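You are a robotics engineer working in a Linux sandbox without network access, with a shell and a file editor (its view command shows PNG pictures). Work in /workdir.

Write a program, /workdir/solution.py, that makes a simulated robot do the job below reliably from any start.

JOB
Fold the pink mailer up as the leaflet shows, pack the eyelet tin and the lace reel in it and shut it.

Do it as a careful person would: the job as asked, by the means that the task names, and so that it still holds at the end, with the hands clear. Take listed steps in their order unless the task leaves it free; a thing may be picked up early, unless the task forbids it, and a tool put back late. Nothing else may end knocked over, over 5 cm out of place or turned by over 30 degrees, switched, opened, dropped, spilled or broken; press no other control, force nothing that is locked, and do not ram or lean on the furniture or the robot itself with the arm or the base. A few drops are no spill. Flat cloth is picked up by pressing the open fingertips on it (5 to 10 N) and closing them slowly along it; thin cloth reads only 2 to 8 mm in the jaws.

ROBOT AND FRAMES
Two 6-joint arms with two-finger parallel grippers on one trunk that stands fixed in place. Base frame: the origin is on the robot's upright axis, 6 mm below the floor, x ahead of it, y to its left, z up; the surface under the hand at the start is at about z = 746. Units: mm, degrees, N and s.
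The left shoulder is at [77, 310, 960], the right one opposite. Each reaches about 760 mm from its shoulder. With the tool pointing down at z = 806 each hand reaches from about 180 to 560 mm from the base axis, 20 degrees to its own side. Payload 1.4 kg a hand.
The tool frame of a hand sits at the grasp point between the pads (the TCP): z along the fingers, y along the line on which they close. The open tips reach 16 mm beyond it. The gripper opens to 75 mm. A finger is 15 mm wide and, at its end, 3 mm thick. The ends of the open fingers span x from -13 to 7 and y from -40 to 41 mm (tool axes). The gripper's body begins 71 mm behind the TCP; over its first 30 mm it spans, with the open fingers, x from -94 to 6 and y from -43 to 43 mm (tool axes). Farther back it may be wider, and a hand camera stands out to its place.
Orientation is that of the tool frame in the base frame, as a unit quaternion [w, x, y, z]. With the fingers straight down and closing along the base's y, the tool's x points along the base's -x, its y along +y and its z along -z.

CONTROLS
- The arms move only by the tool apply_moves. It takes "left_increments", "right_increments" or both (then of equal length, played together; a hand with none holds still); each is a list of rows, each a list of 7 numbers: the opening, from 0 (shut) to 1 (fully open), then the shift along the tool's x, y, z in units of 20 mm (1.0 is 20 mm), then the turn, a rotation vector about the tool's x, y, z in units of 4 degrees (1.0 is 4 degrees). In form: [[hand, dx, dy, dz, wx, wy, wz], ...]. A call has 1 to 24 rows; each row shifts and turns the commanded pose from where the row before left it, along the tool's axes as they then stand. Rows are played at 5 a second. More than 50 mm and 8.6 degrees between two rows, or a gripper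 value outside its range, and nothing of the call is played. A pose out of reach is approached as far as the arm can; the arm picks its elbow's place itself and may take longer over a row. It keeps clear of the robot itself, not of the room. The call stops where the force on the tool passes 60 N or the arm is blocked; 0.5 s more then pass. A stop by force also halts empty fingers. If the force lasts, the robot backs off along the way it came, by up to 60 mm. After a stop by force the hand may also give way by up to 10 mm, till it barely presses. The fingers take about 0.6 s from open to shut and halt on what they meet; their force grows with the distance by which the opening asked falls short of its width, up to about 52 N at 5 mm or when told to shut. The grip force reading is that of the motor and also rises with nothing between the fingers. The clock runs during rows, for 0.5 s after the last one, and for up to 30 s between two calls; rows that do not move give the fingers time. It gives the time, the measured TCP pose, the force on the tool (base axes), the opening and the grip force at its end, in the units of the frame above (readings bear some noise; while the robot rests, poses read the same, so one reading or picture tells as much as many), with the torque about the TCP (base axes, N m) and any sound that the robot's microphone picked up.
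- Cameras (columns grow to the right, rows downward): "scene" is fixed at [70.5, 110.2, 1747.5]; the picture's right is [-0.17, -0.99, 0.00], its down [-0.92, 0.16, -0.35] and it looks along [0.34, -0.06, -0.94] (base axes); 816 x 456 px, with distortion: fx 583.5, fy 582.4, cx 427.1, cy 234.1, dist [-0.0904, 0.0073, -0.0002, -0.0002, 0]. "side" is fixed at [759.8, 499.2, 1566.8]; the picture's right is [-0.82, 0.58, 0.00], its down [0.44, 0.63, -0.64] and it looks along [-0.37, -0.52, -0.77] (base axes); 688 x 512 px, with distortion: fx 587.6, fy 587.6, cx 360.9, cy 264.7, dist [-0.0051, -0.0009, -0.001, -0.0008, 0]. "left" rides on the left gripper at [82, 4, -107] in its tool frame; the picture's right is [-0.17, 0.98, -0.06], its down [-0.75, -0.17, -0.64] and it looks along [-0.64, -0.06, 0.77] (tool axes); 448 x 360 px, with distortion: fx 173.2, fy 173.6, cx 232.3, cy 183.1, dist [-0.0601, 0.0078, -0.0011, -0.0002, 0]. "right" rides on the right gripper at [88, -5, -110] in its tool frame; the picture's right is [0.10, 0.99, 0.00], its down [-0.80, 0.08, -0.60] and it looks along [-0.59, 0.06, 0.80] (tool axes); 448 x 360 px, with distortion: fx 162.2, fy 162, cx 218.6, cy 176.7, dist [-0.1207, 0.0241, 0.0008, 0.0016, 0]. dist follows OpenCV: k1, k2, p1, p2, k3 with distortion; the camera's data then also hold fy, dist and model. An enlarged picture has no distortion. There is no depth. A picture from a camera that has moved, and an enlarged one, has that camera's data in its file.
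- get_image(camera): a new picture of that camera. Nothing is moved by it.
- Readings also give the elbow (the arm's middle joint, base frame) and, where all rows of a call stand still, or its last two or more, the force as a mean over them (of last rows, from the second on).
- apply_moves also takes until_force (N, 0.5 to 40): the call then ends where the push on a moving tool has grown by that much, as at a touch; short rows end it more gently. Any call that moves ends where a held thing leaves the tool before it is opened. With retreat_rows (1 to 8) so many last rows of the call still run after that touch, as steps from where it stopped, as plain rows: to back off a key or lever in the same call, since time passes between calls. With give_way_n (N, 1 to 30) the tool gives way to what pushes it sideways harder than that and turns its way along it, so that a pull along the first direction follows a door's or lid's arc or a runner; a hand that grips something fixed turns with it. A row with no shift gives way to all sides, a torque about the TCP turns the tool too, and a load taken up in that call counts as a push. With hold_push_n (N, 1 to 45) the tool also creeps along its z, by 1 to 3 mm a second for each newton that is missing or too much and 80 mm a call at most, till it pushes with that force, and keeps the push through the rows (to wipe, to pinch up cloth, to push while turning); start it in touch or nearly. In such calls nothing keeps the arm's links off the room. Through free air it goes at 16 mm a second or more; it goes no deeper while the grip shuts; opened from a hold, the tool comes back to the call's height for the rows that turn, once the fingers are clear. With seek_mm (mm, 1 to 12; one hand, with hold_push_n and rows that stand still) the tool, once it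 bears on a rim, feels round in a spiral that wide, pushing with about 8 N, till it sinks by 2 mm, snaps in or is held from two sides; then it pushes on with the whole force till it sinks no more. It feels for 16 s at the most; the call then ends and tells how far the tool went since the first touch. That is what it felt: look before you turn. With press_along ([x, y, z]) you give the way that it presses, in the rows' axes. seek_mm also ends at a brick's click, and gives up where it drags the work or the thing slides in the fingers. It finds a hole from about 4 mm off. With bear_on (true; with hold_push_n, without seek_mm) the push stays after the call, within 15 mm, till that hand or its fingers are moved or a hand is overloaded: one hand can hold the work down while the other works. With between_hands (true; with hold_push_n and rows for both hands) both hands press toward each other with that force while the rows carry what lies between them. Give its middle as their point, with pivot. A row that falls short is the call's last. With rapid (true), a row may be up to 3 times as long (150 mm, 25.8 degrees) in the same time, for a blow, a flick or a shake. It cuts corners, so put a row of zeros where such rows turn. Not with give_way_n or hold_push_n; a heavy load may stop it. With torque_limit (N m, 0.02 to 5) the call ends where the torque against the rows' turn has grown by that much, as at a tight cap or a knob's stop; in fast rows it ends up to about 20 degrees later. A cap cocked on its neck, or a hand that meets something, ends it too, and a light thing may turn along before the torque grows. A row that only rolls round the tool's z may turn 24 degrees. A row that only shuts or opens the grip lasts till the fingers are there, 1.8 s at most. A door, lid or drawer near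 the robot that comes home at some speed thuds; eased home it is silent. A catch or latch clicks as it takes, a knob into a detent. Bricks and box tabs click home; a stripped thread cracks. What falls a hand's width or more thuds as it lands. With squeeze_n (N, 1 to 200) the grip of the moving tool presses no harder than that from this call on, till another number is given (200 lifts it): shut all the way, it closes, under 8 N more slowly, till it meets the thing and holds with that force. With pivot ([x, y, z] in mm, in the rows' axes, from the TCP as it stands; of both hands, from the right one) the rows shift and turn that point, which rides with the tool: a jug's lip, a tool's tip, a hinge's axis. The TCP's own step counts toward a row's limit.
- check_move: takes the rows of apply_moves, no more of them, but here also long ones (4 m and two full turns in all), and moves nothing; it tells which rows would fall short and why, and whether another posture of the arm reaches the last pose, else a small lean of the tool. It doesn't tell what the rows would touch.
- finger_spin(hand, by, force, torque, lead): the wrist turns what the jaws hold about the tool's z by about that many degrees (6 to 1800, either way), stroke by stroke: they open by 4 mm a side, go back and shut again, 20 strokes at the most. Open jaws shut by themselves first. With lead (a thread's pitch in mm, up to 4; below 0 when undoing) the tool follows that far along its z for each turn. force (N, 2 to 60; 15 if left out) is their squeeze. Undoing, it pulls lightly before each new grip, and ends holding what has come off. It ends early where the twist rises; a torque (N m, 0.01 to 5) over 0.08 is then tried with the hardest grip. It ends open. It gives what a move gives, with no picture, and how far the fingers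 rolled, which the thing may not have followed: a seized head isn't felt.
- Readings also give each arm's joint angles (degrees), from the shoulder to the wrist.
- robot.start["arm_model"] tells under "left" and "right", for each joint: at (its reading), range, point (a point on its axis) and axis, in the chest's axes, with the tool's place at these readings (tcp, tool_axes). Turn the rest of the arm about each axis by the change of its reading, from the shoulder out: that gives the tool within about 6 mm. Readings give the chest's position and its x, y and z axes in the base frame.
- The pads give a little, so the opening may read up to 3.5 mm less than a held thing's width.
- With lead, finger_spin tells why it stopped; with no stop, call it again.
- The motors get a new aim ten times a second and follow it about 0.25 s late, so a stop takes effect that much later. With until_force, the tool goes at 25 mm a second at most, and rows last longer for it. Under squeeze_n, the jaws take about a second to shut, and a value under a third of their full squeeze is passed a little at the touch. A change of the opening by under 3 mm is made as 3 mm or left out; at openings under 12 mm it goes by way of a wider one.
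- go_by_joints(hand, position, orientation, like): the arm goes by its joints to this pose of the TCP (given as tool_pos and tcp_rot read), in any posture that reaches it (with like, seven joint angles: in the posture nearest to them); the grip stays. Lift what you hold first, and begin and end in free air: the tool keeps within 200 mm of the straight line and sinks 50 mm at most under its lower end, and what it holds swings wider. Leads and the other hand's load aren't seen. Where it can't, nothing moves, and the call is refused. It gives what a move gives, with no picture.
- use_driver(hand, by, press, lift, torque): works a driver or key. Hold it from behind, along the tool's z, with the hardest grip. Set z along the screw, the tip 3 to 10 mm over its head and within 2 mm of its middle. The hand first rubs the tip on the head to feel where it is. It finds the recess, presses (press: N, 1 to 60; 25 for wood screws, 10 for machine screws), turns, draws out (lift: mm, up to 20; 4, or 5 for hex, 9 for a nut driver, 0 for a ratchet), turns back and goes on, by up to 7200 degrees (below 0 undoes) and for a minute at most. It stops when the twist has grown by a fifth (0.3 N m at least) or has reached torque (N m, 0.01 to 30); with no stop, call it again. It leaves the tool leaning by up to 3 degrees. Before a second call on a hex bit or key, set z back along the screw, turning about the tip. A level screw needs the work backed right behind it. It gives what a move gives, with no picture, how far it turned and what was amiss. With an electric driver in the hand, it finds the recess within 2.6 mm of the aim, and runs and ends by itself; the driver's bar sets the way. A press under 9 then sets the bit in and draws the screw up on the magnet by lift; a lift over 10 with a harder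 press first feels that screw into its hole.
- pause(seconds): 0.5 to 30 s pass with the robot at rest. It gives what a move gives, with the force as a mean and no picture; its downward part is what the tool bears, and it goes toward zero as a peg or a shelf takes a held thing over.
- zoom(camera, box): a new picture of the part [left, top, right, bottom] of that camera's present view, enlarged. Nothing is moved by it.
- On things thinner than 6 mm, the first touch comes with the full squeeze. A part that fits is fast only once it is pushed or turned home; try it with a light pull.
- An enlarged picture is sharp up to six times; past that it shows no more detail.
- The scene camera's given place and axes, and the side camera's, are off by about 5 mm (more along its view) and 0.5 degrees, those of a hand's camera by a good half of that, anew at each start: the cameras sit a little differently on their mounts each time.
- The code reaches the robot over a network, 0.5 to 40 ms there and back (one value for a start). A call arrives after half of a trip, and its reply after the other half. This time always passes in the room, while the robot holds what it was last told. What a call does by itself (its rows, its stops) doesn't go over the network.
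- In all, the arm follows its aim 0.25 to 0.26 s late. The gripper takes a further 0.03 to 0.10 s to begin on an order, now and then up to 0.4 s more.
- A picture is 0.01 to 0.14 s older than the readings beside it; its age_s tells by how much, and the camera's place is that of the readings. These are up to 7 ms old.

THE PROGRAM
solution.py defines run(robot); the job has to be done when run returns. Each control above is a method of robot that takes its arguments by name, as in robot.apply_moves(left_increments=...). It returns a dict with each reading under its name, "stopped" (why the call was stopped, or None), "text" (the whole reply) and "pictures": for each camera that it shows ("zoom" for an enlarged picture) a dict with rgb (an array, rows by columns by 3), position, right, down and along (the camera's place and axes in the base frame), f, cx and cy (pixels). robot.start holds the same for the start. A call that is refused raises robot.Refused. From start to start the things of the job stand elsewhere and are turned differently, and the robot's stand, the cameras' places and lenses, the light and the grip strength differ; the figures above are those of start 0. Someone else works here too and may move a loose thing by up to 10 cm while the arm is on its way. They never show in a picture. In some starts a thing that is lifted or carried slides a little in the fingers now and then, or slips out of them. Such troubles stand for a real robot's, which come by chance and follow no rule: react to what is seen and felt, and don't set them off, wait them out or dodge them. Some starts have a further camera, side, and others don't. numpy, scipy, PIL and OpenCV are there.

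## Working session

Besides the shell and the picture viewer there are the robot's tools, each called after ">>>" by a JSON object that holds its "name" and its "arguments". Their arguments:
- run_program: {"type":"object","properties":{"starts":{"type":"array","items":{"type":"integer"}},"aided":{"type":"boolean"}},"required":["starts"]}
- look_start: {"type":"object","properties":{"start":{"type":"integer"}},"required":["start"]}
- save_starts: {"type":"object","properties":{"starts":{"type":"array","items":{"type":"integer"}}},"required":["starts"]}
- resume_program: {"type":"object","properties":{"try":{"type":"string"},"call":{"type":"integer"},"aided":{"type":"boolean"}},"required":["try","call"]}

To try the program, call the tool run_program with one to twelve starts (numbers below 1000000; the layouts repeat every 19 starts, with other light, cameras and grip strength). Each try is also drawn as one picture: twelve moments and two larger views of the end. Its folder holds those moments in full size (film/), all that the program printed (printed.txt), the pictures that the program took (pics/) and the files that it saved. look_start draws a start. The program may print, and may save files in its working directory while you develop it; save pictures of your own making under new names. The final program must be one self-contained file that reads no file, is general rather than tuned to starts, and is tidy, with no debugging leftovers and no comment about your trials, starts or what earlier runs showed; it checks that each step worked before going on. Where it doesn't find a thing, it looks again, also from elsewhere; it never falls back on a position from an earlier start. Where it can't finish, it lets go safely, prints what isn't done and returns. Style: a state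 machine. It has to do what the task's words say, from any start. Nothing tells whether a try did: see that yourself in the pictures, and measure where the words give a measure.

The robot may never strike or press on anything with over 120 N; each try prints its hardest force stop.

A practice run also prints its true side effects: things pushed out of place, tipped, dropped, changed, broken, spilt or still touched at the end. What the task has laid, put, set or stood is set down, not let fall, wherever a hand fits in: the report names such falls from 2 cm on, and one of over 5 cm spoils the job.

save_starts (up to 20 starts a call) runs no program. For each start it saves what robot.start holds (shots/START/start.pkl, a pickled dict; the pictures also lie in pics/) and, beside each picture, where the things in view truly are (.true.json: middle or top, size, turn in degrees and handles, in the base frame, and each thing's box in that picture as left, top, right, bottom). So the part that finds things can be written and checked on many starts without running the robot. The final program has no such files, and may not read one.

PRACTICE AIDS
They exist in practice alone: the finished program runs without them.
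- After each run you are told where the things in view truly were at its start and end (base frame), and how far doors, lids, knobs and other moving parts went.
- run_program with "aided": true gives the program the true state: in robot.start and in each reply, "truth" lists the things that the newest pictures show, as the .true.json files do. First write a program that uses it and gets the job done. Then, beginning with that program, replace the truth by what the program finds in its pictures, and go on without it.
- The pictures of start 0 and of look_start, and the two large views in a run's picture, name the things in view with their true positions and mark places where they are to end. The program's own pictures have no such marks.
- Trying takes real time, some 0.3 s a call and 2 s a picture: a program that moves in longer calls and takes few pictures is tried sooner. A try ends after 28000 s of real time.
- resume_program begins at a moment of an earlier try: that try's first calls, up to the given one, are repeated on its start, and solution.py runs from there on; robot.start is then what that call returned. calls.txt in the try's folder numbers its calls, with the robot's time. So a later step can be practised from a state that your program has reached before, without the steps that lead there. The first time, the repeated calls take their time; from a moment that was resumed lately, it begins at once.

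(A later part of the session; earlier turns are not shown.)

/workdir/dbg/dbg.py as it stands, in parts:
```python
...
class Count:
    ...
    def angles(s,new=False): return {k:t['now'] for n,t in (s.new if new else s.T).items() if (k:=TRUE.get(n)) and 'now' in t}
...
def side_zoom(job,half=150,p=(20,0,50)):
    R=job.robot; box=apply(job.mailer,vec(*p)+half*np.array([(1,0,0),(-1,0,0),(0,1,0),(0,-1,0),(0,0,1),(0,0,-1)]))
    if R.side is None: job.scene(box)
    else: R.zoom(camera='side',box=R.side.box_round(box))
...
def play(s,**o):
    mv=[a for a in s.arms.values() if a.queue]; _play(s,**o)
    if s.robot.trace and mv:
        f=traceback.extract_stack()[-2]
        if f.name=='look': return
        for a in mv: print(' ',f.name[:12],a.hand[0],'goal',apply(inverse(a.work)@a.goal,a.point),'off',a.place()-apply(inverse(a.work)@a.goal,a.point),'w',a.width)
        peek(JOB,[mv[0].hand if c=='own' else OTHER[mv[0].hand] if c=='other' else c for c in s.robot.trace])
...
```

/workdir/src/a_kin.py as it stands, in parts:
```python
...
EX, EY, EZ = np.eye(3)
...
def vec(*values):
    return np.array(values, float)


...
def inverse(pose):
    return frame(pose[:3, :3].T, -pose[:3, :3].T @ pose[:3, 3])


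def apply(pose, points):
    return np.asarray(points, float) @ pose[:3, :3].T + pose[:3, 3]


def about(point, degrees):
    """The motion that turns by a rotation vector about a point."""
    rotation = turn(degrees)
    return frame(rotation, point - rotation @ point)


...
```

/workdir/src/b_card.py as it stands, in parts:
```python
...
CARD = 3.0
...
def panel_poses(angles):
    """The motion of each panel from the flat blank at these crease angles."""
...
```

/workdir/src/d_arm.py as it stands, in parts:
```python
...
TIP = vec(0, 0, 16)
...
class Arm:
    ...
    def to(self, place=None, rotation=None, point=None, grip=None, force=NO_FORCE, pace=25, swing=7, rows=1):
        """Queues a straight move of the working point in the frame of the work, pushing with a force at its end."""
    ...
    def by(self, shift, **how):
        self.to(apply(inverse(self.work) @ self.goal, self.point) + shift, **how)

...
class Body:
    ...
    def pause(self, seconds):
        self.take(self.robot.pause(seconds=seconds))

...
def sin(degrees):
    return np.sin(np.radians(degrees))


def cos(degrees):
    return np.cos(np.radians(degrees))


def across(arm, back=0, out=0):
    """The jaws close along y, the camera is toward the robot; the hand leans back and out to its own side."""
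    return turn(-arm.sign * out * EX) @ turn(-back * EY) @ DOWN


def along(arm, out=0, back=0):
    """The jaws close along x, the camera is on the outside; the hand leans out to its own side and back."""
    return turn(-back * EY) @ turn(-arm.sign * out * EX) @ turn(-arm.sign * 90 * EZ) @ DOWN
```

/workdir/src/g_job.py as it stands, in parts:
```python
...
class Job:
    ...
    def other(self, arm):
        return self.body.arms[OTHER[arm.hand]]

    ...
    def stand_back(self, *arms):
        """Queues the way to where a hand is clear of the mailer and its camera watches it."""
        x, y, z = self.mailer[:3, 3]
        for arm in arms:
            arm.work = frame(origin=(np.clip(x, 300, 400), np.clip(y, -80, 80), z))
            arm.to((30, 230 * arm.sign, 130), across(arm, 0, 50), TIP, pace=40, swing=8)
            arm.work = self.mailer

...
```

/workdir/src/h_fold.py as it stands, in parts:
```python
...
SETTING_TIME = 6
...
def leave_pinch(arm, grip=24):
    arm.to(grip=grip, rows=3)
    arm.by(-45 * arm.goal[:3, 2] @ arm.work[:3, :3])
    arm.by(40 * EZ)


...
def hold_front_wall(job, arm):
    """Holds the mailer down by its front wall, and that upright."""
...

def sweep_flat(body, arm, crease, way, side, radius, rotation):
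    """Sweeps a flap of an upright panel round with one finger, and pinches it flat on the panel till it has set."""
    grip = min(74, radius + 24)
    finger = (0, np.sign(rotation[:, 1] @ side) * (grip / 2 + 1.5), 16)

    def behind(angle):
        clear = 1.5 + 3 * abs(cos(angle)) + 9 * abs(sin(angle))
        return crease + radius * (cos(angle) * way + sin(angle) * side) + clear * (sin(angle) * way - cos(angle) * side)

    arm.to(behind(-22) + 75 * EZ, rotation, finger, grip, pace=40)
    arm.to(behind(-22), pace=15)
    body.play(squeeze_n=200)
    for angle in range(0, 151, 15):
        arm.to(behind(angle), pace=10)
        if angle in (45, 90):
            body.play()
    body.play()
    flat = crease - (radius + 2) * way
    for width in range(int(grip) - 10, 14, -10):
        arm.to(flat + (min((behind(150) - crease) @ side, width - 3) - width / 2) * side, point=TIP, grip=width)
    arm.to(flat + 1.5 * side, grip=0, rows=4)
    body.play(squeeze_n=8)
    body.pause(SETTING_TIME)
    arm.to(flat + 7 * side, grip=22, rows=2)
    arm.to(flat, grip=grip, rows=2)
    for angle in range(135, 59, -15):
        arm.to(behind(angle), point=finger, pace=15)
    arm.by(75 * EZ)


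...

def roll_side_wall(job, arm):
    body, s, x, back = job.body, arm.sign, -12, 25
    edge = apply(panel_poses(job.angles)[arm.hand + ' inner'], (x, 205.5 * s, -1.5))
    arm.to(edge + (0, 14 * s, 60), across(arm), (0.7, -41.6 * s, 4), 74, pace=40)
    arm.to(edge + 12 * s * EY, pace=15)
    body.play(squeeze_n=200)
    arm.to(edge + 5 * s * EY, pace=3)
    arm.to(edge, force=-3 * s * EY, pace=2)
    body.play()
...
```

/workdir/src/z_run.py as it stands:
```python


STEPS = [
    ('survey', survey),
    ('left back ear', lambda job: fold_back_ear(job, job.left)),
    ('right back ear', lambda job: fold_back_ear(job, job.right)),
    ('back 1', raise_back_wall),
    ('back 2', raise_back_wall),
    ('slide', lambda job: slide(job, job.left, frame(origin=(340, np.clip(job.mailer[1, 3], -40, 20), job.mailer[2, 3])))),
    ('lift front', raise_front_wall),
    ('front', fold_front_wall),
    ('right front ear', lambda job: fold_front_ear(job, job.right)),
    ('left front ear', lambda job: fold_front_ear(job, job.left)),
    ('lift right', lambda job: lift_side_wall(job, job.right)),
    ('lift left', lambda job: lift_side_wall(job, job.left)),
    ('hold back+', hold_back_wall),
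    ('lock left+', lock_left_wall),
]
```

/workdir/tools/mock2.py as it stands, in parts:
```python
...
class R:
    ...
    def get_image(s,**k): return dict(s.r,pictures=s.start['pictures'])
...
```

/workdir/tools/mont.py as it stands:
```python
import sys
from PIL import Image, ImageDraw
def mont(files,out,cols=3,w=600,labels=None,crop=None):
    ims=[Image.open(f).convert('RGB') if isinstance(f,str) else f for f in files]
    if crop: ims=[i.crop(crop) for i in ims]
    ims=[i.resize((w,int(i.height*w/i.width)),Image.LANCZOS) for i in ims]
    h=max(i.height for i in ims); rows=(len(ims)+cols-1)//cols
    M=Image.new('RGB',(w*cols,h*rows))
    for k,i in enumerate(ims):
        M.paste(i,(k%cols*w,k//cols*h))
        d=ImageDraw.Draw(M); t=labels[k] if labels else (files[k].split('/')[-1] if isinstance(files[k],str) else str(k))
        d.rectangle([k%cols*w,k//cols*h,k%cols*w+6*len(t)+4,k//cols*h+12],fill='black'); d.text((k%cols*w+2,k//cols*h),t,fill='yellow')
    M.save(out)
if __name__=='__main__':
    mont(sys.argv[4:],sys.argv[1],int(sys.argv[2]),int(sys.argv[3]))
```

```bash
cd /workdir && cat dbg/dbg.py mk.sh o.sh p.sh tools/env.py tools/mock2.py; ls runs | tail -20
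```

```text
# ======== debugging wrapper ========
import pickle, time, traceback, sys
np.set_printoptions(precision=1,suppress=True,linewidth=200)
_print=print
def print(*a):
    with open('log.txt','a') as f: _print(*a,file=f)
TRUE={'pink mailer '+k.replace('wing','lid wing').replace('outer','outer wall').replace('inner','inner wall').replace('top','wall top').replace('flap','tuck flap')+(' wall' if k in('front','back') else ''):k for k in PANELS}
def short(a,lim=1.5): return ' '.join('%s=%.0f'%(''.join(w[0] for w in k.split()) if ' ' in k else k,a[k]) for k in PANELS if k in a and abs(a[k])>lim)
class Count:
    def __init__(s,robot): s.robot=robot; s.start=robot.start; s.n=0; s.Refused=robot.Refused; s.T={}; s.new={}; s.t=0; s.W=None; s.note(robot.start); s.trace=(); s.side=None
    def note(s,r):
        s.t=r.get('t',s.t)
        for t in r.get('truth',[]): s.T[t['name']]=s.new[t['name']]=t
        ex=[l for l in r.get('text','').split('\n') if l and not l.startswith(('t:','left_','right_','chest')) and 'joints allow' not in l]
        if ex and s.n and 'pictures' not in r or ex and not r.get('pictures'): print('  TEXT',s.n,[e[:150] for e in ex])
    def __getattr__(s,k):
        f=getattr(s.robot,k)
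        def g(**kw): s.n+=1; r=f(**kw); s.note(r); return r
        return g
    def angles(s,new=False): return {k:t['now'] for n,t in (s.new if new else s.T).items() if (k:=TRUE.get(n)) and 'now' in t}
    def pose(s,name='pink mailer'):
        m=s.T[name]; return (np.eye(4) if s.W is None else s.W)@frame(turn(EZ*(m['yaw']+90*(name=='pink mailer'))),m['centre'])
def side_zoom(job,half=150,p=(20,0,50)):
    R=job.robot; box=apply(job.mailer,vec(*p)+half*np.array([(1,0,0),(-1,0,0),(0,1,0),(0,-1,0),(0,0,1),(0,0,-1)]))
    if R.side is None: job.scene(box)
    else: R.zoom(camera='side',box=R.side.box_round(box))
def peek(job,cams=('left','right'),tag=''):
    R=job.robot
    if cams: R.new={}
    for c in cams:
        if c=='side': side_zoom(job,*CFG.get('zoom',()))
        else: R.get_image(camera=c)
    if 'pink mailer' in R.T:
        d=inverse(job.mailer)@R.pose(); print('     ==',tag,R.n,d[:3,3].round(),'%.0f'%turn_of(d[:3,:3])[2],R.T['pink mailer']['tilt'] or '',short(R.angles(True)))
_play=Body.play
def play(s,**o):
    mv=[a for a in s.arms.values() if a.queue]; _play(s,**o)
    if s.robot.trace and mv:
        f=traceback.extract_stack()[-2]
        if f.name=='look': return
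        for a in mv: print(' ',f.name[:12],a.hand[0],'goal',apply(inverse(a.work)@a.goal,a.point),'off',a.place()-apply(inverse(a.work)@a.goal,a.point),'w',a.width)
        peek(JOB,[mv[0].hand if c=='own' else OTHER[mv[0].hand] if c=='other' else c for c in s.robot.trace])
Body.play=play
_vinit=View.__init__
def vinit(s,picture,pose): _vinit(s,picture,pose); s.picture=picture
View.__init__=vinit
def pack_view(v): return dict(v.picture,rgb=cv2.imencode('.png',v.picture['rgb'])[1],pose=v.pose)
def slim(v): return v and dict(v.picture,rgb=v.picture['rgb'].shape,pose=v.pose)
def fat(d): return d and View(dict(d,rgb=np.zeros(d['rgb'],'u1')),d['pose'])
_look=Job.look
def look(job):
    R=job.robot; _look(job); R.new={}
    views=[job.scene(apply(job.mailer,np.vstack([BLANK_BOX,(50,0,230)]))),job.hand_view(job.left),job.hand_view(job.right)]
    if 'pink mailer' not in R.T: return
    if R.side: R.get_image(camera='side')
    pickle.dump(dict(views=[pack_view(v) for v in views],angles=dict(job.angles),mailer=job.mailer,true=R.angles(True),pose=R.pose(),T=R.T,W=R.W,q={h:(a.joints()[0],a.pose(),a.width) for h,a in job.body.arms.items()}),open('look_%03d.pkl'%R.n,'wb'))
    peek(job,(),'look'); job.angles.update(R.angles(True)); d=inverse(job.mailer)@R.pose()
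    if np.hypot(*d[:2,3])>1.6 or abs(turn_of(d[:3,:3])[2])>.9: p=R.pose(); p[2,3]=job.mailer[2,3]; job.set_mailer(p)
Job.look=look
def mark(job,name):
    R=job.robot
    d=dict(job={k:v for k,v in job.__dict__.items() if k not in('robot','body','left','right','overview')},overview=slim(job.overview),side=slim(R.side),arms={h:a.__dict__ for h,a in job.body.arms.items()},R=dict(n=R.n,T=R.T,W=R.W),name=name)
    pickle.dump(d,open('mark_%03d.pkl'%R.n,'wb')); print('MARK',R.n,name,'t=%.0f'%R.t)
def run(robot):
    global JOB
    R=Count(robot); names=[s[0] for s in STEPS]; first=0
    if RESUME:
        d=pickle.loads(RESUME); job=Job.__new__(Job); job.__dict__.update(d['job']); job.robot=R; R.__dict__.update(d['R']); job.overview=fat(d['overview']); R.side=fat(d['side'])
        b=job.body=Body.__new__(Body); b.robot=R; b.news=''; b.arms={h:Arm.__new__(Arm) for h in HANDS}
        for h in HANDS: b.arms[h].__dict__.update(d['arms'][h])
        job.left,job.right=b.left,b.right=b.arms.values(); first=names.index(CFG.get('first',d['name']))
    else:
        job=Job(R); p=robot.start['pictures'].get('side'); R.side=p and View(p,camera_pose(p))
    JOB=job; job.angles.update(CFG.get('angles',{}))
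    for name,act in STEPS[first:]:
        mark(job,name); R.trace=CFG.get('cams',('own',)) if name in CFG.get('trace',()) else ()
        try:
            act(job)
            if name=='survey' and 'pink mailer' in R.T: R.W=None; R.W=job.mailer@inverse(R.pose()); print('W',R.W[:3,3],*[np.round(a.errors[0],1) for a in job.body.arms.values()])
            if not name.endswith('+'): job.look()
        except Trouble as t: print('TROUBLE',t,job.left.width,job.right.width,[(f.name,f.line[:90]) for f in traceback.extract_tb(sys.exc_info()[2])[1:] if f.name not in('to','add','by','play','<lambda>')]); return
        if name==CFG.get('last'): break
    i=names.index(name)+1; mark(job,names[i] if i<len(names) else 'end')
_fit=fit_arm
def fit_arm(*a):
    m=_fit(*a); print('fit',a[0].hand,m); return m
# usage: mk.sh "<cfg dict>" [mark.pkl] [extra.py]
cd /workdir; python3 - "$1" "$2" > /tmp/res.py <<'PY'
import sys
print('\nCFG=dict(%s)'%sys.argv[1]); print('RESUME=',repr(open(sys.argv[2],'rb').read()) if sys.argv[2] else None)
PY
cat src/*.py /tmp/res.py dbg/dbg.py $3 > solution.py; python3 tools/mock2.py 2>&1 | grep -v '\^\^' | tail -${N:-25}; date
# usage: o.sh [run dir] 
cd /workdir; d=${1:-$(ls -dt runs/*/ | head -1)}; echo $d; cut -c1-220 $d/log.txt; tail -5 $d/printed.txt; date
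# usage: p.sh dir cols w pattern first count
cd /workdir; python3 tools/mont.py v/m.png $2 $3 $(ls runs/$1*/pics/*.png | grep -E "$4" | tail -n $5 | head -n ${6:-99})
import glob,pickle,json,sys,time
for _f in sorted(glob.glob('/workdir/src/*.py')): exec(compile(open(_f).read(),_f,'exec'))
sys.path.insert(0,'/workdir/tools')
from mont import mont
from PIL import Image
np.set_printoptions(precision=1,suppress=True,linewidth=200)
def shot(k):
    s=pickle.load(open(f'/workdir/shots/{k}/start.pkl','rb')); th={}
    for f in glob.glob(f'/workdir/shots/{k}/pics/*.true.json'): th.update({t['name']:t for t in json.load(open(f))['things']})
    return s,th
def show(ims,cols=4,w=400,labels=None): mont([Image.fromarray(np.clip(i,0,255).astype('u1')) for i in ims],'/workdir/v/m.png',cols,w,labels)
import hand as H, itertools
class _A:
    def __init__(s,h): s.hand=h; s.sign=SIGN[h]
LA,RA=_A('left'),_A('right')
def P(p,R,pt=(0,0,16)): return frame(R,vec(*p)-R@vec(*pt))
def pair(l,r,at=(392,0,0)):
    M=frame(turn(at[2]*EZ),(at[0],at[1],742)); (ql,ml),(qr,mr)=joints_for('left',M@l),joints_for('right',M@r); bl,br=arm_balls('left',ql),arm_balls('right',qr)
    return dict(arms=round(arm_gap(bl,br)),room=(round(ml),round(mr)),chest=round(min(chest_gap(bl),chest_gap(br))))
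"""dry run of solution.py: kinematic checks and clearances"""
import sys,pickle,os,traceback; sys.path[:0]=['/workdir','/workdir/tools']; os.chdir('/tmp')
import solution as S, numpy as np, hand as H
from scipy.spatial.transform import Rotation
S.print=lambda *a: print(*a) if a[0] in('TROUBLE',) else None
class R:
    Refused=KeyError
    def __init__(s):
        s.start=pickle.load(open('/workdir/shots/0/start.pkl','rb')); s.r={k:v for k,v in s.start.items() if k!='pictures'}; s.r['text']=''; s.T={h:S.reading(s.r,h) for h in S.HANDS}; s.t=0
    def apply_moves(s,**k):
        s.r=dict(s.r); s.t+=.5+.2*max(len(k.get(h+'_increments',[])) for h in S.HANDS)
        for h,a in S.JOB.body.arms.items():
            T=S.chain(h,a.q)[0]; q=Rotation.from_matrix(T[:3,:3]).as_quat(); s.r[h+'_tcp_rot']=[q[3],*q[:3]]; s.r[h+'_tool_pos']=T[:3,3]; s.r[h+'_gripper_width']=Any(a.grip)
        return s.r
    def pause(s,seconds): s.t+=seconds; return s.r
    def get_image(s,**k): return dict(s.r,pictures=s.start['pictures'])
    def zoom(s,camera,box): return dict(s.r,pictures={'zoom':s.start['pictures'][camera]})
class Any(float):
    __lt__=__gt__=lambda s,o:True
_p=S._play
def play(b,**o):
    job=S.JOB; worst={}; paths=[[q for *_,q in a.queue] or [a.q] for a in b.arms.values()]
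    for i in range(max(map(len,paths))): worst['arms']=min(worst.get('arms',99),S.arm_gap(*(S.arm_balls(h,p[min(i,len(p)-1)]) for h,p in zip(S.HANDS,paths)))-8)
    for h,a in b.arms.items():
        for aim,g,q in a.queue:
            P=S.inverse(job.mailer)@a.stand@S.chain(h,q+(a.errors*S.error_causes(h,q)).sum(0))[0]; qa,room=S.joints_for(h,aim)
            m=H.gaps(P,round(g/3)*3,job.angles,tip=-10); m['low']-=15; m['chest']=S.chest_gap(S.arm_balls(h,qa))-30; m['room']=room+1
            for k,v in m.items(): worst[h[0]+' '+k]=min(worst.get(h[0]+' '+k,99),v)
    w={k:round(v) for k,v in worst.items() if v<3}
    if w: print('  warn',[(f.name,f.lineno) for f in traceback.extract_stack() if f.name not in('play','<module>','run','<lambda>')],w)
    _p(b,**o)
S._play=play; S.Body.check_apart=lambda s:None; S.Job.look=S._look; S.peek=lambda *a:None; _m=S.mark; S.mark=lambda j,n:print(n)
def survey(job): x,y,a=map(float,sys.argv[1:4] or (334,-16,-11)); job.set_mailer(S.frame(S.turn(S.EZ*a),(x,y,742))); S.park(job.body,job.left,job.right)
S.STEPS[0]=('survey',survey)
r=R(); S.run(r); print('mock time',round(r.t))
035_start0
036_start0
037_start0
038_start0
039_start0
040_start0
041_start0
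042_start0
043_start0
044_start0
045_start0
046_start0
047_start0
048_start0
049_start0
050_start0
051_start0
052_start0
053_start0
054_start0
```

```bash
cd /workdir && sh o.sh runs/054_start0 | tail -50; ls runs/054_start0 runs/054_start0/pics | head -80; sh p.sh 054 4 400 zoom 8
```

```text
runs/054_start0
MARK 147 right front ear t=272
  hold_front_w l goal [-52.1  40.   40.9] off [3.4 0.3 2.3] w 45.8
     ==  149 [0. 0. 0.] 0  front=86 back=37 lfe=-13 lbe=98 rfe=-13 rbe=90
  pinch l goal [-48.3  40.   41. ] off [ 1.9  0.6 -0.2] w 2.9
     ==  151 [2. 0. 0.] 0 1 front=91 back=36 lfe=-13 lbe=98 rfe=-13 rbe=90
  hold_front_w l goal [-48.3  40.   41. ] off [ 1.5  2.5 -2.1] w 2.9
     ==  153 [2. 0. 0.] 0  front=91 back=36 lfe=-13 lbe=98 rfe=-13 rbe=90
  sweep_flat r goal [ -68.5 -102.7   18. ] off [ 0.6 -0.8 -0.1] w 56.6
     ==  155 [2. 0. 0.] 0  front=91 back=36 lfe=-13 lbe=98 rfe=-13 rbe=90
  sweep_flat r goal [ -32.7 -105.4   18. ] off [-10.6  -1.8  -2.4] w 56.3
     ==  157 [3. 1. 0.] 0  front=91 back=36 lfe=-13 lbe=98 rfe=23 rbe=90
  sweep_flat r goal [-16.  -85.5  18. ] off [-8.2 -5.6 -4.3] w 56.6
     ==  159 [3. 1. 0.] 0  front=91 back=36 lfe=-13 lbe=98 rfe=74 rbe=90
  sweep_flat r goal [-25.1 -50.7  18. ] off [ 1.6 -6.9 -2.3] w 56.6
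     ==  161 [3. 1. 0.] 0  front=91 back=36 lfe=-13 lbe=98 rfe=141 rbe=90
  sweep_flat r goal [-47.5 -40.   18. ] off [10.7  2.3  1.8] w 26.6
     ==  163 [2. 1. 0.] -1  front=91 back=36 lfe=-13 lbe=98 rfe=151 rbe=90
  fold_front_e r goal [  28.9 -229.2  130. ] off [-0.2  1.8  0.2] w 57.0
     ==  167 [-1. -1.  0.] -1  front=91 back=36 lfe=-13 lbe=98 rfe=72 rbe=90
     == look 172 [-1. -1.  0.] -1  rbe=90
MARK 172 left front ear t=312
     == look 188 [-1.  1.  0.] 1  rbe=90
MARK 188 lift right t=352
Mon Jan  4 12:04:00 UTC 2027
runs/054_start0:
calls.txt
film
film.png
log.txt
look_172.pkl
look_188.pkl
mark_147.pkl
mark_172.pkl
mark_188.pkl
pics
printed.txt
solution.py

runs/054_start0/pics:
185_zoom.json
185_zoom.png
187_zoom.json
187_zoom.png
189_zoom.json
189_zoom.png
191_zoom.json
191_zoom.png
194_zoom.json
194_zoom.png
196_zoom.json
196_zoom.png
198_zoom.json
198_zoom.png
200_zoom.json
200_zoom.png
202_zoom.json
202_zoom.png
207_zoom.json
207_zoom.png
209_zoom.json
209_zoom.png
210_left.json
210_left.png
211_right.json
211_right.png
212_side.json
212_side.png
227_zoom.json
227_zoom.png
228_left.json
228_left.png
229_right.json
229_right.png
230_side.json
230_side.png
```

View /workdir/v/m.png

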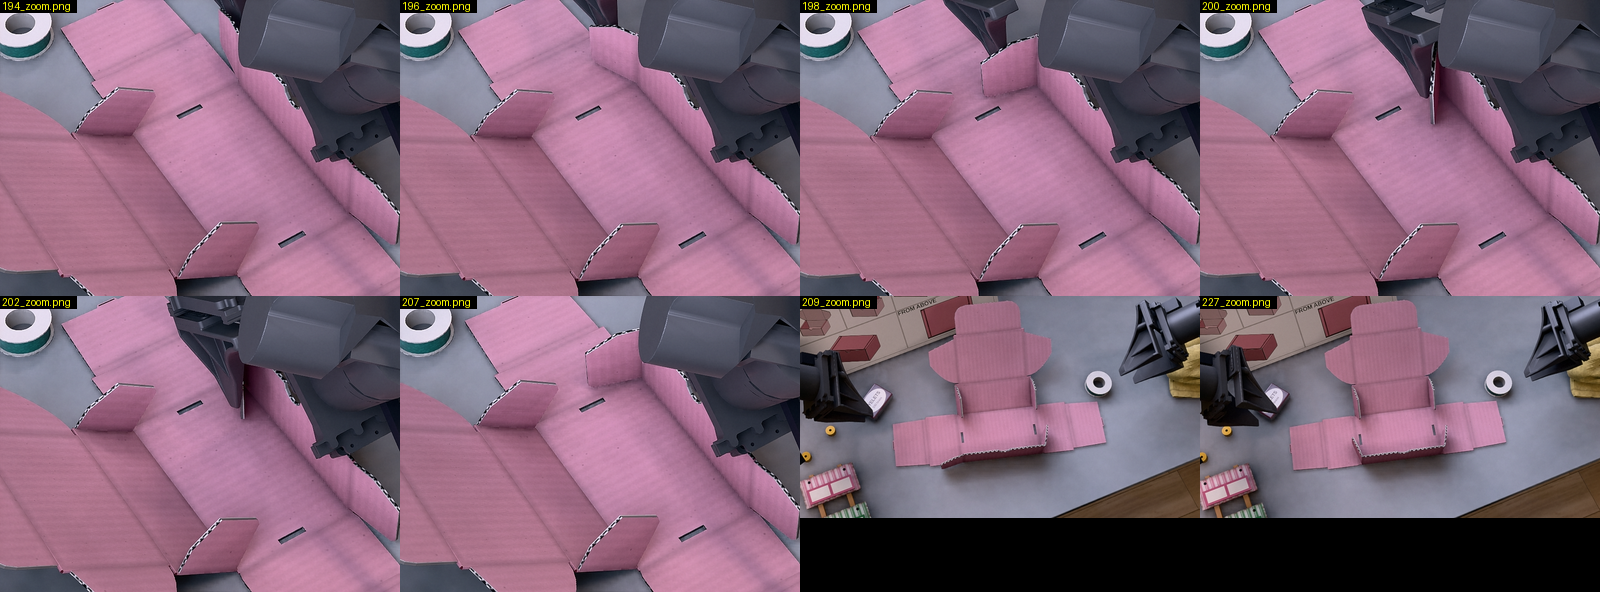

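```bash
cd /workdir && python3 - <<'E'
import re
p='src/h_fold.py'; s=open(p).read()
a=s.index('def sweep_flat'); b=s.index('def roll_side_wall')
s=s[:a]+'''def brace(holder, arm, down=8):
    """Queues for the holding hand the force that meets the other hand's push."""
    push = arm.force @ holder.work[:3, :3]
    holder.to(force=(-push[0], -push[1], -down), rows=len(arm.queue) - len(holder.queue))


def sweep_flat(body, arm, crease, way, side, radius, rotation):
    """Sweeps a flap of an upright panel round with one finger, and pinches it flat on the panel till it has set."""
    grip = min(74, radius + 24)
    finger = (0, np.sign(rotation[:, 1] @ side) * (grip / 2 + 1.5), 16)

    def ahead(angle):
        return cos(angle) * side - sin(angle) * way

    def behind(angle):
        clear = 1.5 + 3 * abs(cos(angle)) + 9 * abs(sin(angle))
        return crease + radius * ahead(angle - 90) - clear * ahead(angle)

    arm.to(behind(-22) + 75 * EZ, rotation, finger, grip, pace=40)
    arm.to(behind(-22), pace=15)
    body.play(squeeze_n=200)
    for angle in range(0, 166, 15):
        arm.to(behind(angle), force=min(2, angle / 15) * ahead(angle), pace=10)
    body.play()
    flat = crease - (radius + 4) * way
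    for width in range(int(grip) - 10, 14, -10):
        arm.to(flat + (min((behind(165) - crease) @ side, width - 3) - width / 2) * side, point=TIP, grip=width,
               force=-2 * side)
    arm.to(flat + 1.5 * side, grip=0, rows=6)
    body.play(squeeze_n=22)
    body.pause(SETTING_TIME)
    arm.to(flat + 7 * side, grip=22, rows=2)
    arm.to(flat, grip=grip, rows=2)
    for angle in range(135, 59, -15):
        arm.to(behind(angle), point=finger, pace=15)
    arm.by(75 * EZ)


def fold_front_ear(job, arm):
    holder, s = job.other(arm), arm.sign
    hold_front_wall(job, holder)
    sweep_flat(job.body, arm, vec(-49, 75 * s, 18), s * EY, EX, 33, along(arm, 35))
    job.stand_back(arm)
    job.body.play()
    leave_pinch(holder)
    job.angles[arm.hand + ' front ear'] = 102


def inner_wall(arm, outer, top, inner):
    return panel_poses({arm.hand + ' outer': outer, arm.hand + ' top': top, arm.hand + ' inner': inner})[arm.hand + ' inner']


def lift_side_wall(job, arm):
    """Tilts the mailer to get a finger under its side wall, stands that up and creases its top."""
    body, holder, s = job.body, job.other(arm), arm.sign
    spot, finger = vec(-28, 156 * s, -CARD / 2), vec(6.5, -3 * s, 16)
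    hold_front_wall(job, holder)
    held, tilt = inverse(job.mailer) @ holder.goal, 11

    def tilted(share):
        return about(vec(0, -205 * s, 0), share * tilt * s * EX)

    def hold(share, **how):
        pose = tilted(share) @ held
        holder.to(apply(pose, holder.point), pose[:3, :3], **how)

    hold(1, swing=2)
    under = vec(spot[0], 178 * s, 32)
    arm.to(under + (0, 50 * s, 70), across(arm, 20, 45), finger, 0, pace=40)
    arm.to(under + (0, 45 * s, 8))
    body.play()
    arm.to(under, pace=10)
    body.play()
    hold(0, rows=8, force=-8 * EZ)
    arm.to(apply(inner_wall(arm, 55, 0, 0), spot), rows=8, force=(0, -0.7 * s, 0.5))
    body.play()
    for outer in (67, 79, 90):
        arm.to(apply(inner_wall(arm, outer, 0, 0), spot), across(arm, 20, 45 - (outer - 55) / 2), force=-1.5 * s * EY)
    body.play()
    for top in range(10, 101, 15):
        pose = inner_wall(arm, 90, top, 0)
        arm.to(apply(pose, spot), force=4 * pose[:3, 2] - s * EY, rows=2)
        brace(holder, arm)
        if top in (40, 70):
            body.play()
    body.play()
    body.pause(SETTING_TIME)
    for angle in (80, 65, 50, 40):
        arm.to(apply(inner_wall(arm, angle, angle, 0), spot), pace=15)
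        brace(holder, arm)
    arm.by((0, 25 * s, 40))
    job.stand_back(arm)
    body.play()
    leave_pinch(holder)
    job.angles.update({arm.hand + ' outer': 50, arm.hand + ' top': 50, arm.hand + ' inner': 5})


def on_inner_wall(arm, x, outer, rolled, out, under=1.5):
    return apply(inner_wall(arm, outer, rolled, rolled), (x, arm.sign * (146.2 + out), -under))


'''+s[b:]
open(p,'w').write(s)
p='src/z_run.py'; s=open(p).read()
s=s.replace("    ('lift right', lambda job: lift_side_wall(job, job.right)),\n","")
open(p,'w').write(s)
p='dbg/dbg.py'; s=open(p).read()
s=s.replace("if R.side: R.get_image(camera='side')","if R.side: side_zoom(job,130)")
open(p,'w').write(s)
E
N=25 sh mk.sh "trace=['right front ear','lift left'],cams=('side',),zoom=(130,(0,30,40)),last='lift left',angles=dict(front=86,back=36)" runs/053_start0/mark_147.pkl
```

```text
right front ear
  warn [('fold_front_ear', 969), ('hold_front_wall', 923), ('pinch', 706)] {'l front': 0}
  warn [('fold_front_ear', 969), ('hold_front_wall', 925)] {'l front': 0}
  warn [('fold_front_ear', 970), ('sweep_flat', 949)] {'r right front ear': 2}
  warn [('fold_front_ear', 970), ('sweep_flat', 952)] {'r right front ear': -1}
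  warn [('fold_front_ear', 970), ('sweep_flat', 958)] {'r front': -1, 'r right front ear': 0}
left front ear
  warn [('fold_front_ear', 969), ('hold_front_wall', 923), ('pinch', 706)] {'r front': -1}
  warn [('fold_front_ear', 969), ('hold_front_wall', 925)] {'r front': -1}
  warn [('fold_front_ear', 970), ('sweep_flat', 949)] {'l left front ear': 2}
  warn [('fold_front_ear', 970), ('sweep_flat', 952)] {'l left front ear': -1}
  warn [('fold_front_ear', 970), ('sweep_flat', 958)] {'l front': -1, 'l left front ear': 0}
lift left
  warn [('lift_side_wall', 985), ('hold_front_wall', 923), ('pinch', 706)] {'r front': -1}
  warn [('lift_side_wall', 985), ('hold_front_wall', 925)] {'r front': -1}
  warn [('lift_side_wall', 999)] {'r front': 1}
  warn [('lift_side_wall', 1004)] {'r front': -1}
  warn [('lift_side_wall', 1013)] {'r front': -1}
  warn [('lift_side_wall', 1013)] {'r front': -1}
  warn [('lift_side_wall', 1014)] {'r front': -1}
  warn [('lift_side_wall', 1021)] {'r front': -1}
hold back+
mock time 105
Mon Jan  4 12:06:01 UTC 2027
```

>>> {"name": "resume_program", "arguments": {"try": "053_start0", "call": 147, "aided": true}}

```text
start 0: the program ran to its end; ended at 388 s after 63 calls; force stops 0; side effects: none; picture: runs/055_start0/film.png
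truly, at the start (base frame, mm): pink mailer middle [334.0, -16.0, 748.0], turned -101.0 degrees; eyelet tin middle [511.0, 215.0, 754.0], turned -42.0 degrees; pink mailer inside top [338.0, -17.0, 749.0], turned -101.0 degrees; lace reel middle [435.0, -224.0, 755.0], turned 5.0 degrees; spacer strip middle [227.0, 436.0, 759.0], turned 12.0 degrees; board rest middle [239.0, 494.0, 752.0], turned -6.0 degrees; spacer strip middle [240.0, 534.0, 759.0], turned -12.0 degrees; spacer strip middle [237.0, 389.0, 759.0], turned 12.0 degrees; pink mailer right inner wall middle [301.0, -189.0, 748.0], turned to -0.0 degrees (shut 90.0, open 0.0); pink mailer right wall top middle [307.0, -157.0, 748.0], turned to -0.0 degrees (shut 90.0, open 0.0); spacer strip middle [178.0, 485.0, 755.0], turned -26.0 degrees; pink mailer right back ear middle [393.0, -126.0, 748.0], turned to 0.0 degrees (shut 90.0, open 0.0); pink mailer right outer wall middle [314.0, -124.0, 748.0], turned to -0.0 degrees (shut 90.0, open 0.0); book back board middle [359.0, 513.0, 769.0], turned -78.0 degrees; spacer strip middle [197.0, 577.0, 756.0], turned 12.0 degrees; pink mailer right lid wing middle [472.0, -134.0, 748.0], turned to 0.0 degrees (shut 90.0, open 0.0)
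truly, at the end (base frame, mm): pink mailer middle [403.0, -24.0, 748.0], turned -93.0 degrees; eyelet tin middle [511.0, 215.0, 754.0], turned -42.0 degrees; pink mailer inside top [407.0, -24.0, 749.0], turned -93.0 degrees; lace reel middle [472.0, -232.0, 755.0], turned -6.0 degrees; pink mailer left inner wall middle [411.0, 115.0, 824.0], turned to 1.4 degrees (shut 90.0, open 0.0); pink mailer right inner wall middle [394.0, -199.0, 750.0], turned to 1.3 degrees (shut 90.0, open 0.0); pink mailer left wall top middle [410.0, 95.0, 798.0], turned to 1.4 degrees (shut 90.0, open 0.0); thumb nut middle [466.0, 308.0, 752.0], turned 102.0 degrees; pink mailer right wall top middle [395.0, -166.0, 748.0], turned to 1.3 degrees (shut 90.0, open 0.0); book page middle [356.0, 318.0, 760.0], turned -78.0 degrees; thumb nut middle [421.0, 359.0, 752.0], turned 143.0 degrees; pink mailer right outer wall middle [397.0, -132.0, 748.0], turned to 0.5 degrees (shut 90.0, open 0.0); pink mailer left outer wall middle [409.0, 74.0, 772.0], turned to 50.8 degrees (shut 90.0, open 0.0); pink mailer right lid wing middle [535.0, -120.0, 811.0], turned to 0.0 degrees (shut 90.0, open 0.0); pink mailer right back ear middle [459.0, -102.0, 782.0], turned to 89.9 degrees (shut 90.0, open 0.0); board rest middle [316.0, 310.0, 751.0], turned -78.0 degrees
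truly, parts that move: pink mailer right inner wall turns from 90 (shut) to 0 (open) degrees: -0 at the start, -0 to 1.7 on the way, 1.3 at the end; pink mailer right wall top turns from 90 (shut) to 0 (open) degrees: -0 at the start, -0 to 2 on the way, 1.3 at the end; pink mailer right back ear turns from 90 (shut) to 0 (open) degrees: 0 at the start, 0 to 89.9 on the way, 89.9 at the end; pink mailer right outer wall turns from 90 (shut) to 0 (open) degrees: -0 at the start, -0 to 5 on the way, 0.5 at the end; pink mailer right lid wing turns from 90 (shut) to 0 (open) degrees: 0 at the start, 0 to 0 on the way, 0 at the end; pink mailer left inner wall turns from 90 (shut) to 0 (open) degrees: 0 at the start, 0 to 8.7 on the way, 1.4 at the end; pink mailer left wall top turns from 90 (shut) to 0 (open) degrees: 0 at the start, 0 to 10.3 on the way, 1.4 at the end; pink mailer left outer wall turns from 90 (shut) to 0 (open) degrees: 0.4 at the start, 0 to 91 on the way, 50.8 at the end
```

```bash
cd /workdir && sh o.sh | tail -48; sh p.sh 055 4 400 zoom 10 8
```

```text
     ==  149 [0. 0. 0.] 0  front=86 back=37 lfe=-13 lbe=98 rfe=-13 rbe=90
  pinch l goal [-48.3  40.   41. ] off [2.9 0.7 0.4] w 2.9
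     ==  151 [3. 0. 0.] 0  front=91 back=36 lfe=-13 lbe=98 rfe=-13 rbe=90
  hold_front_w l goal [-48.3  40.   41. ] off [ 2.6  2.6 -1.3] w 2.9
     ==  153 [3. 0. 0.] 0  front=91 back=36 lfe=-13 lbe=98 rfe=-13 rbe=90
  sweep_flat r goal [ -68.5 -102.7   18. ] off [ 0.4 -1.3  0. ] w 56.6
     ==  155 [3. 0. 0.] 0  front=91 back=36 lfe=-13 lbe=98 rfe=-13 rbe=90
  sweep_flat r goal [-34.  -44.9  18. ] off [-2.7 -3.5 -3.3] w 56.6
     ==  157 [5. 2. 0.] 0  front=91 back=36 lfe=-13 lbe=98 rfe=172 rbe=90
  sweep_flat r goal [-47.5 -38.   18. ] off [ 3.7 -1.2 -1.6] w 8.3
     ==  159 [2. 2. 0.] 0  front=90 back=36 lfe=-13 lbe=98 rfe=172 rbe=90
  fold_front_e r goal [  28.9 -229.2  130. ] off [-0.6 -0.9 -1. ] w 57.0
     ==  163 [0. 0. 0.] -1  front=92 back=36 lfe=-13 lbe=98 rfe=71 rbe=90
     == look 168 [0. 0. 0.] -1  lfe=-13 rbe=90
MARK 168 left front ear t=312
     == look 182 [-1. -2.  0.] 1  rbe=90
MARK 182 lift left t=351
  hold_front_w r goal [-48.2 -40.   41. ] off [1.7 0.1 1. ] w 45.8
     ==  184 [0. 0. 0.] 0  front=87 back=36 lfe=75 lbe=98 rfe=71 rbe=90
  pinch r goal [-48.3 -40.   41. ] off [0.8 1.1 0.1] w 2.9
     ==  186 [1. 0. 0.] 0  front=91 back=36 lfe=75 lbe=98 rfe=71 rbe=90
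  hold_front_w r goal [-48.3 -40.   41. ] off [-1.1 -1.  -2.1] w 2.9
     ==  188 [-1. -0.  0.] 0  front=92 back=36 lfe=75 lbe=98 rfe=71 rbe=90
  lift_side_wa l goal [-28. 223.  40.] off [0.7 0.1 0.7] w 25.0
  lift_side_wa r goal [-48.3 -50.9  71.7] off [-0.3 -1.7 -2.4] w 2.9
     ==  190 [-2. -6. 26.] 0 14 front=81 lfe=75 rfe=71 rbe=90 ro=5 rt=2
  lift_side_wa l goal [-28. 178.  32.] off [1.1 0.9 1.1] w 0.0
     ==  192 [-2. -6. 26.] 0 14 front=81 back=36 lfe=75 rfe=71 rbe=90 ro=5 rt=2 ri=2
  lift_side_wa l goal [-28.  124.1  62.9] off [4.2 0.7 1.6] w 0.0
  lift_side_wa r goal [-48.3 -40.   41. ] off [ -2.9 -12.6  -2.4] w 2.9
     ==  194 [ -3. -14.   0.] -1  front=93 back=36 lfe=88 lbe=98 lo=42 lt=10 li=9 rfe=71 rbe=90
  lift_side_wa l goal [-28.   79.7  77.8] off [ 3.4 -2.2  1. ] w 0.0
     ==  196 [ -3. -14.   0.] -1  front=93 back=36 lfe=89 lbe=98 lo=79 lt=4 li=3 rfe=71 rbe=90
  lift_side_wa l goal [-28.   68.6  74.8] off [ 1.6  0.3 -0.1] w 0.0
  lift_side_wa r goal [-48.3 -40.   41. ] off [-3.1 -3.5 -1.8] w 2.9
     ==  198 [-3. -5.  0.] -1  front=92 back=36 lfe=94 lbe=98 lo=91 lt=10 li=6 rfe=71 rbe=90
  lift_side_wa l goal [-28.   62.9  68.2] off [ 2.3  7.8 -0.1] w 0.0
  lift_side_wa r goal [-48.3 -40.   41. ] off [-3.3 -3.8 -2. ] w 2.9
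     ==  200 [-3. -5.  0.] -1  front=92 back=36 lfe=100 lbe=98 lo=91 lt=5 rfe=71 rbe=90
  lift_side_wa l goal [-28.   61.4  59.6] off [4.3 8.4 7.7] w 0.0
  lift_side_wa r goal [-48.3 -40.   41. ] off [-2.2 -5.7 -2.4] w 2.9
     ==  202 [-2. -7.  0.] -1  front=92 back=36 lfe=105 lbe=98 lo=91 lt=5 rfe=71 rbe=90
  lift_side_wa l goal [ 16.2 230.6 130. ] off [ 1.3  0.1 -0.1] w 0.0
  lift_side_wa r goal [-48.3 -40.   41. ] off [-2.3 -6.  -2.5] w 2.9
     ==  205 [-2. -7.  0.] -1  front=92 back=36 lfe=94 lo=51 rfe=71 rbe=90
     == look 210 [-2. -7.  0.] -1  lo=51 rbe=90
MARK 210 hold back+ t=388
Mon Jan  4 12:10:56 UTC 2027
```

View /workdir/v/m.png

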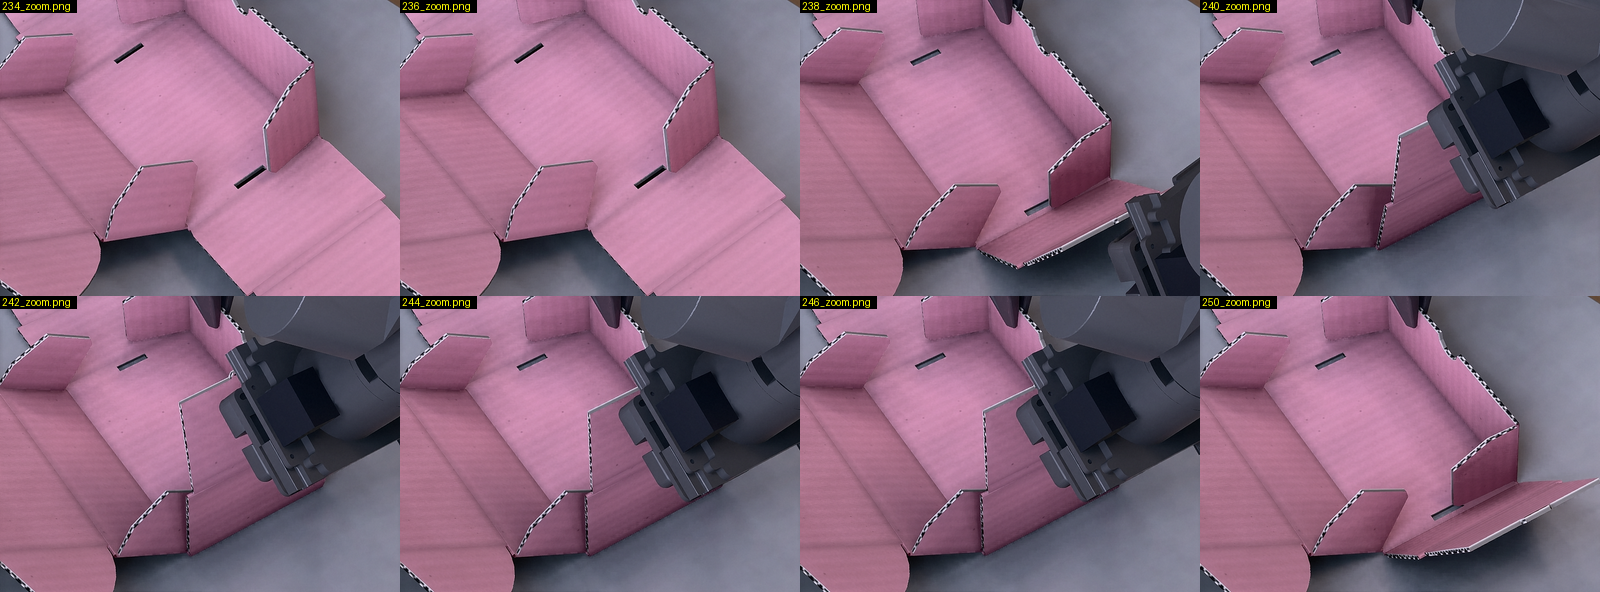

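```bash
cd /workdir && sh p.sh 055 2 700 . 4; ls runs/055_start0/pics | tail -8; sed -n 145,170p runs/055_start0/calls.txt | cut -c1-150
```

```text
252_zoom.json
252_zoom.png
253_left.json
253_left.png
254_right.json
254_right.png
255_zoom.json
255_zoom.png
145 272.1 s get_image
146 272.2 s zoom
147 272.2 s zoom
148 276.8 s apply_moves
149 276.9 s zoom
150 281.8 s apply_moves
151 281.9 s zoom
152 282.8 s apply_moves
153 282.9 s zoom
154 287.4 s apply_moves
155 287.5 s zoom
156 291.1 s apply_moves
157 291.1 s zoom
158 293.8 s apply_moves
159 293.8 s zoom
160 300.4 s pause
161 305.7 s apply_moves
162 307.1 s apply_moves
163 307.1 s zoom
164 311.9 s apply_moves
165 311.9 s zoom
166 312.0 s get_image
167 312.1 s get_image
168 312.1 s zoom
169 316.6 s apply_moves
170 321.3 s apply_moves
```

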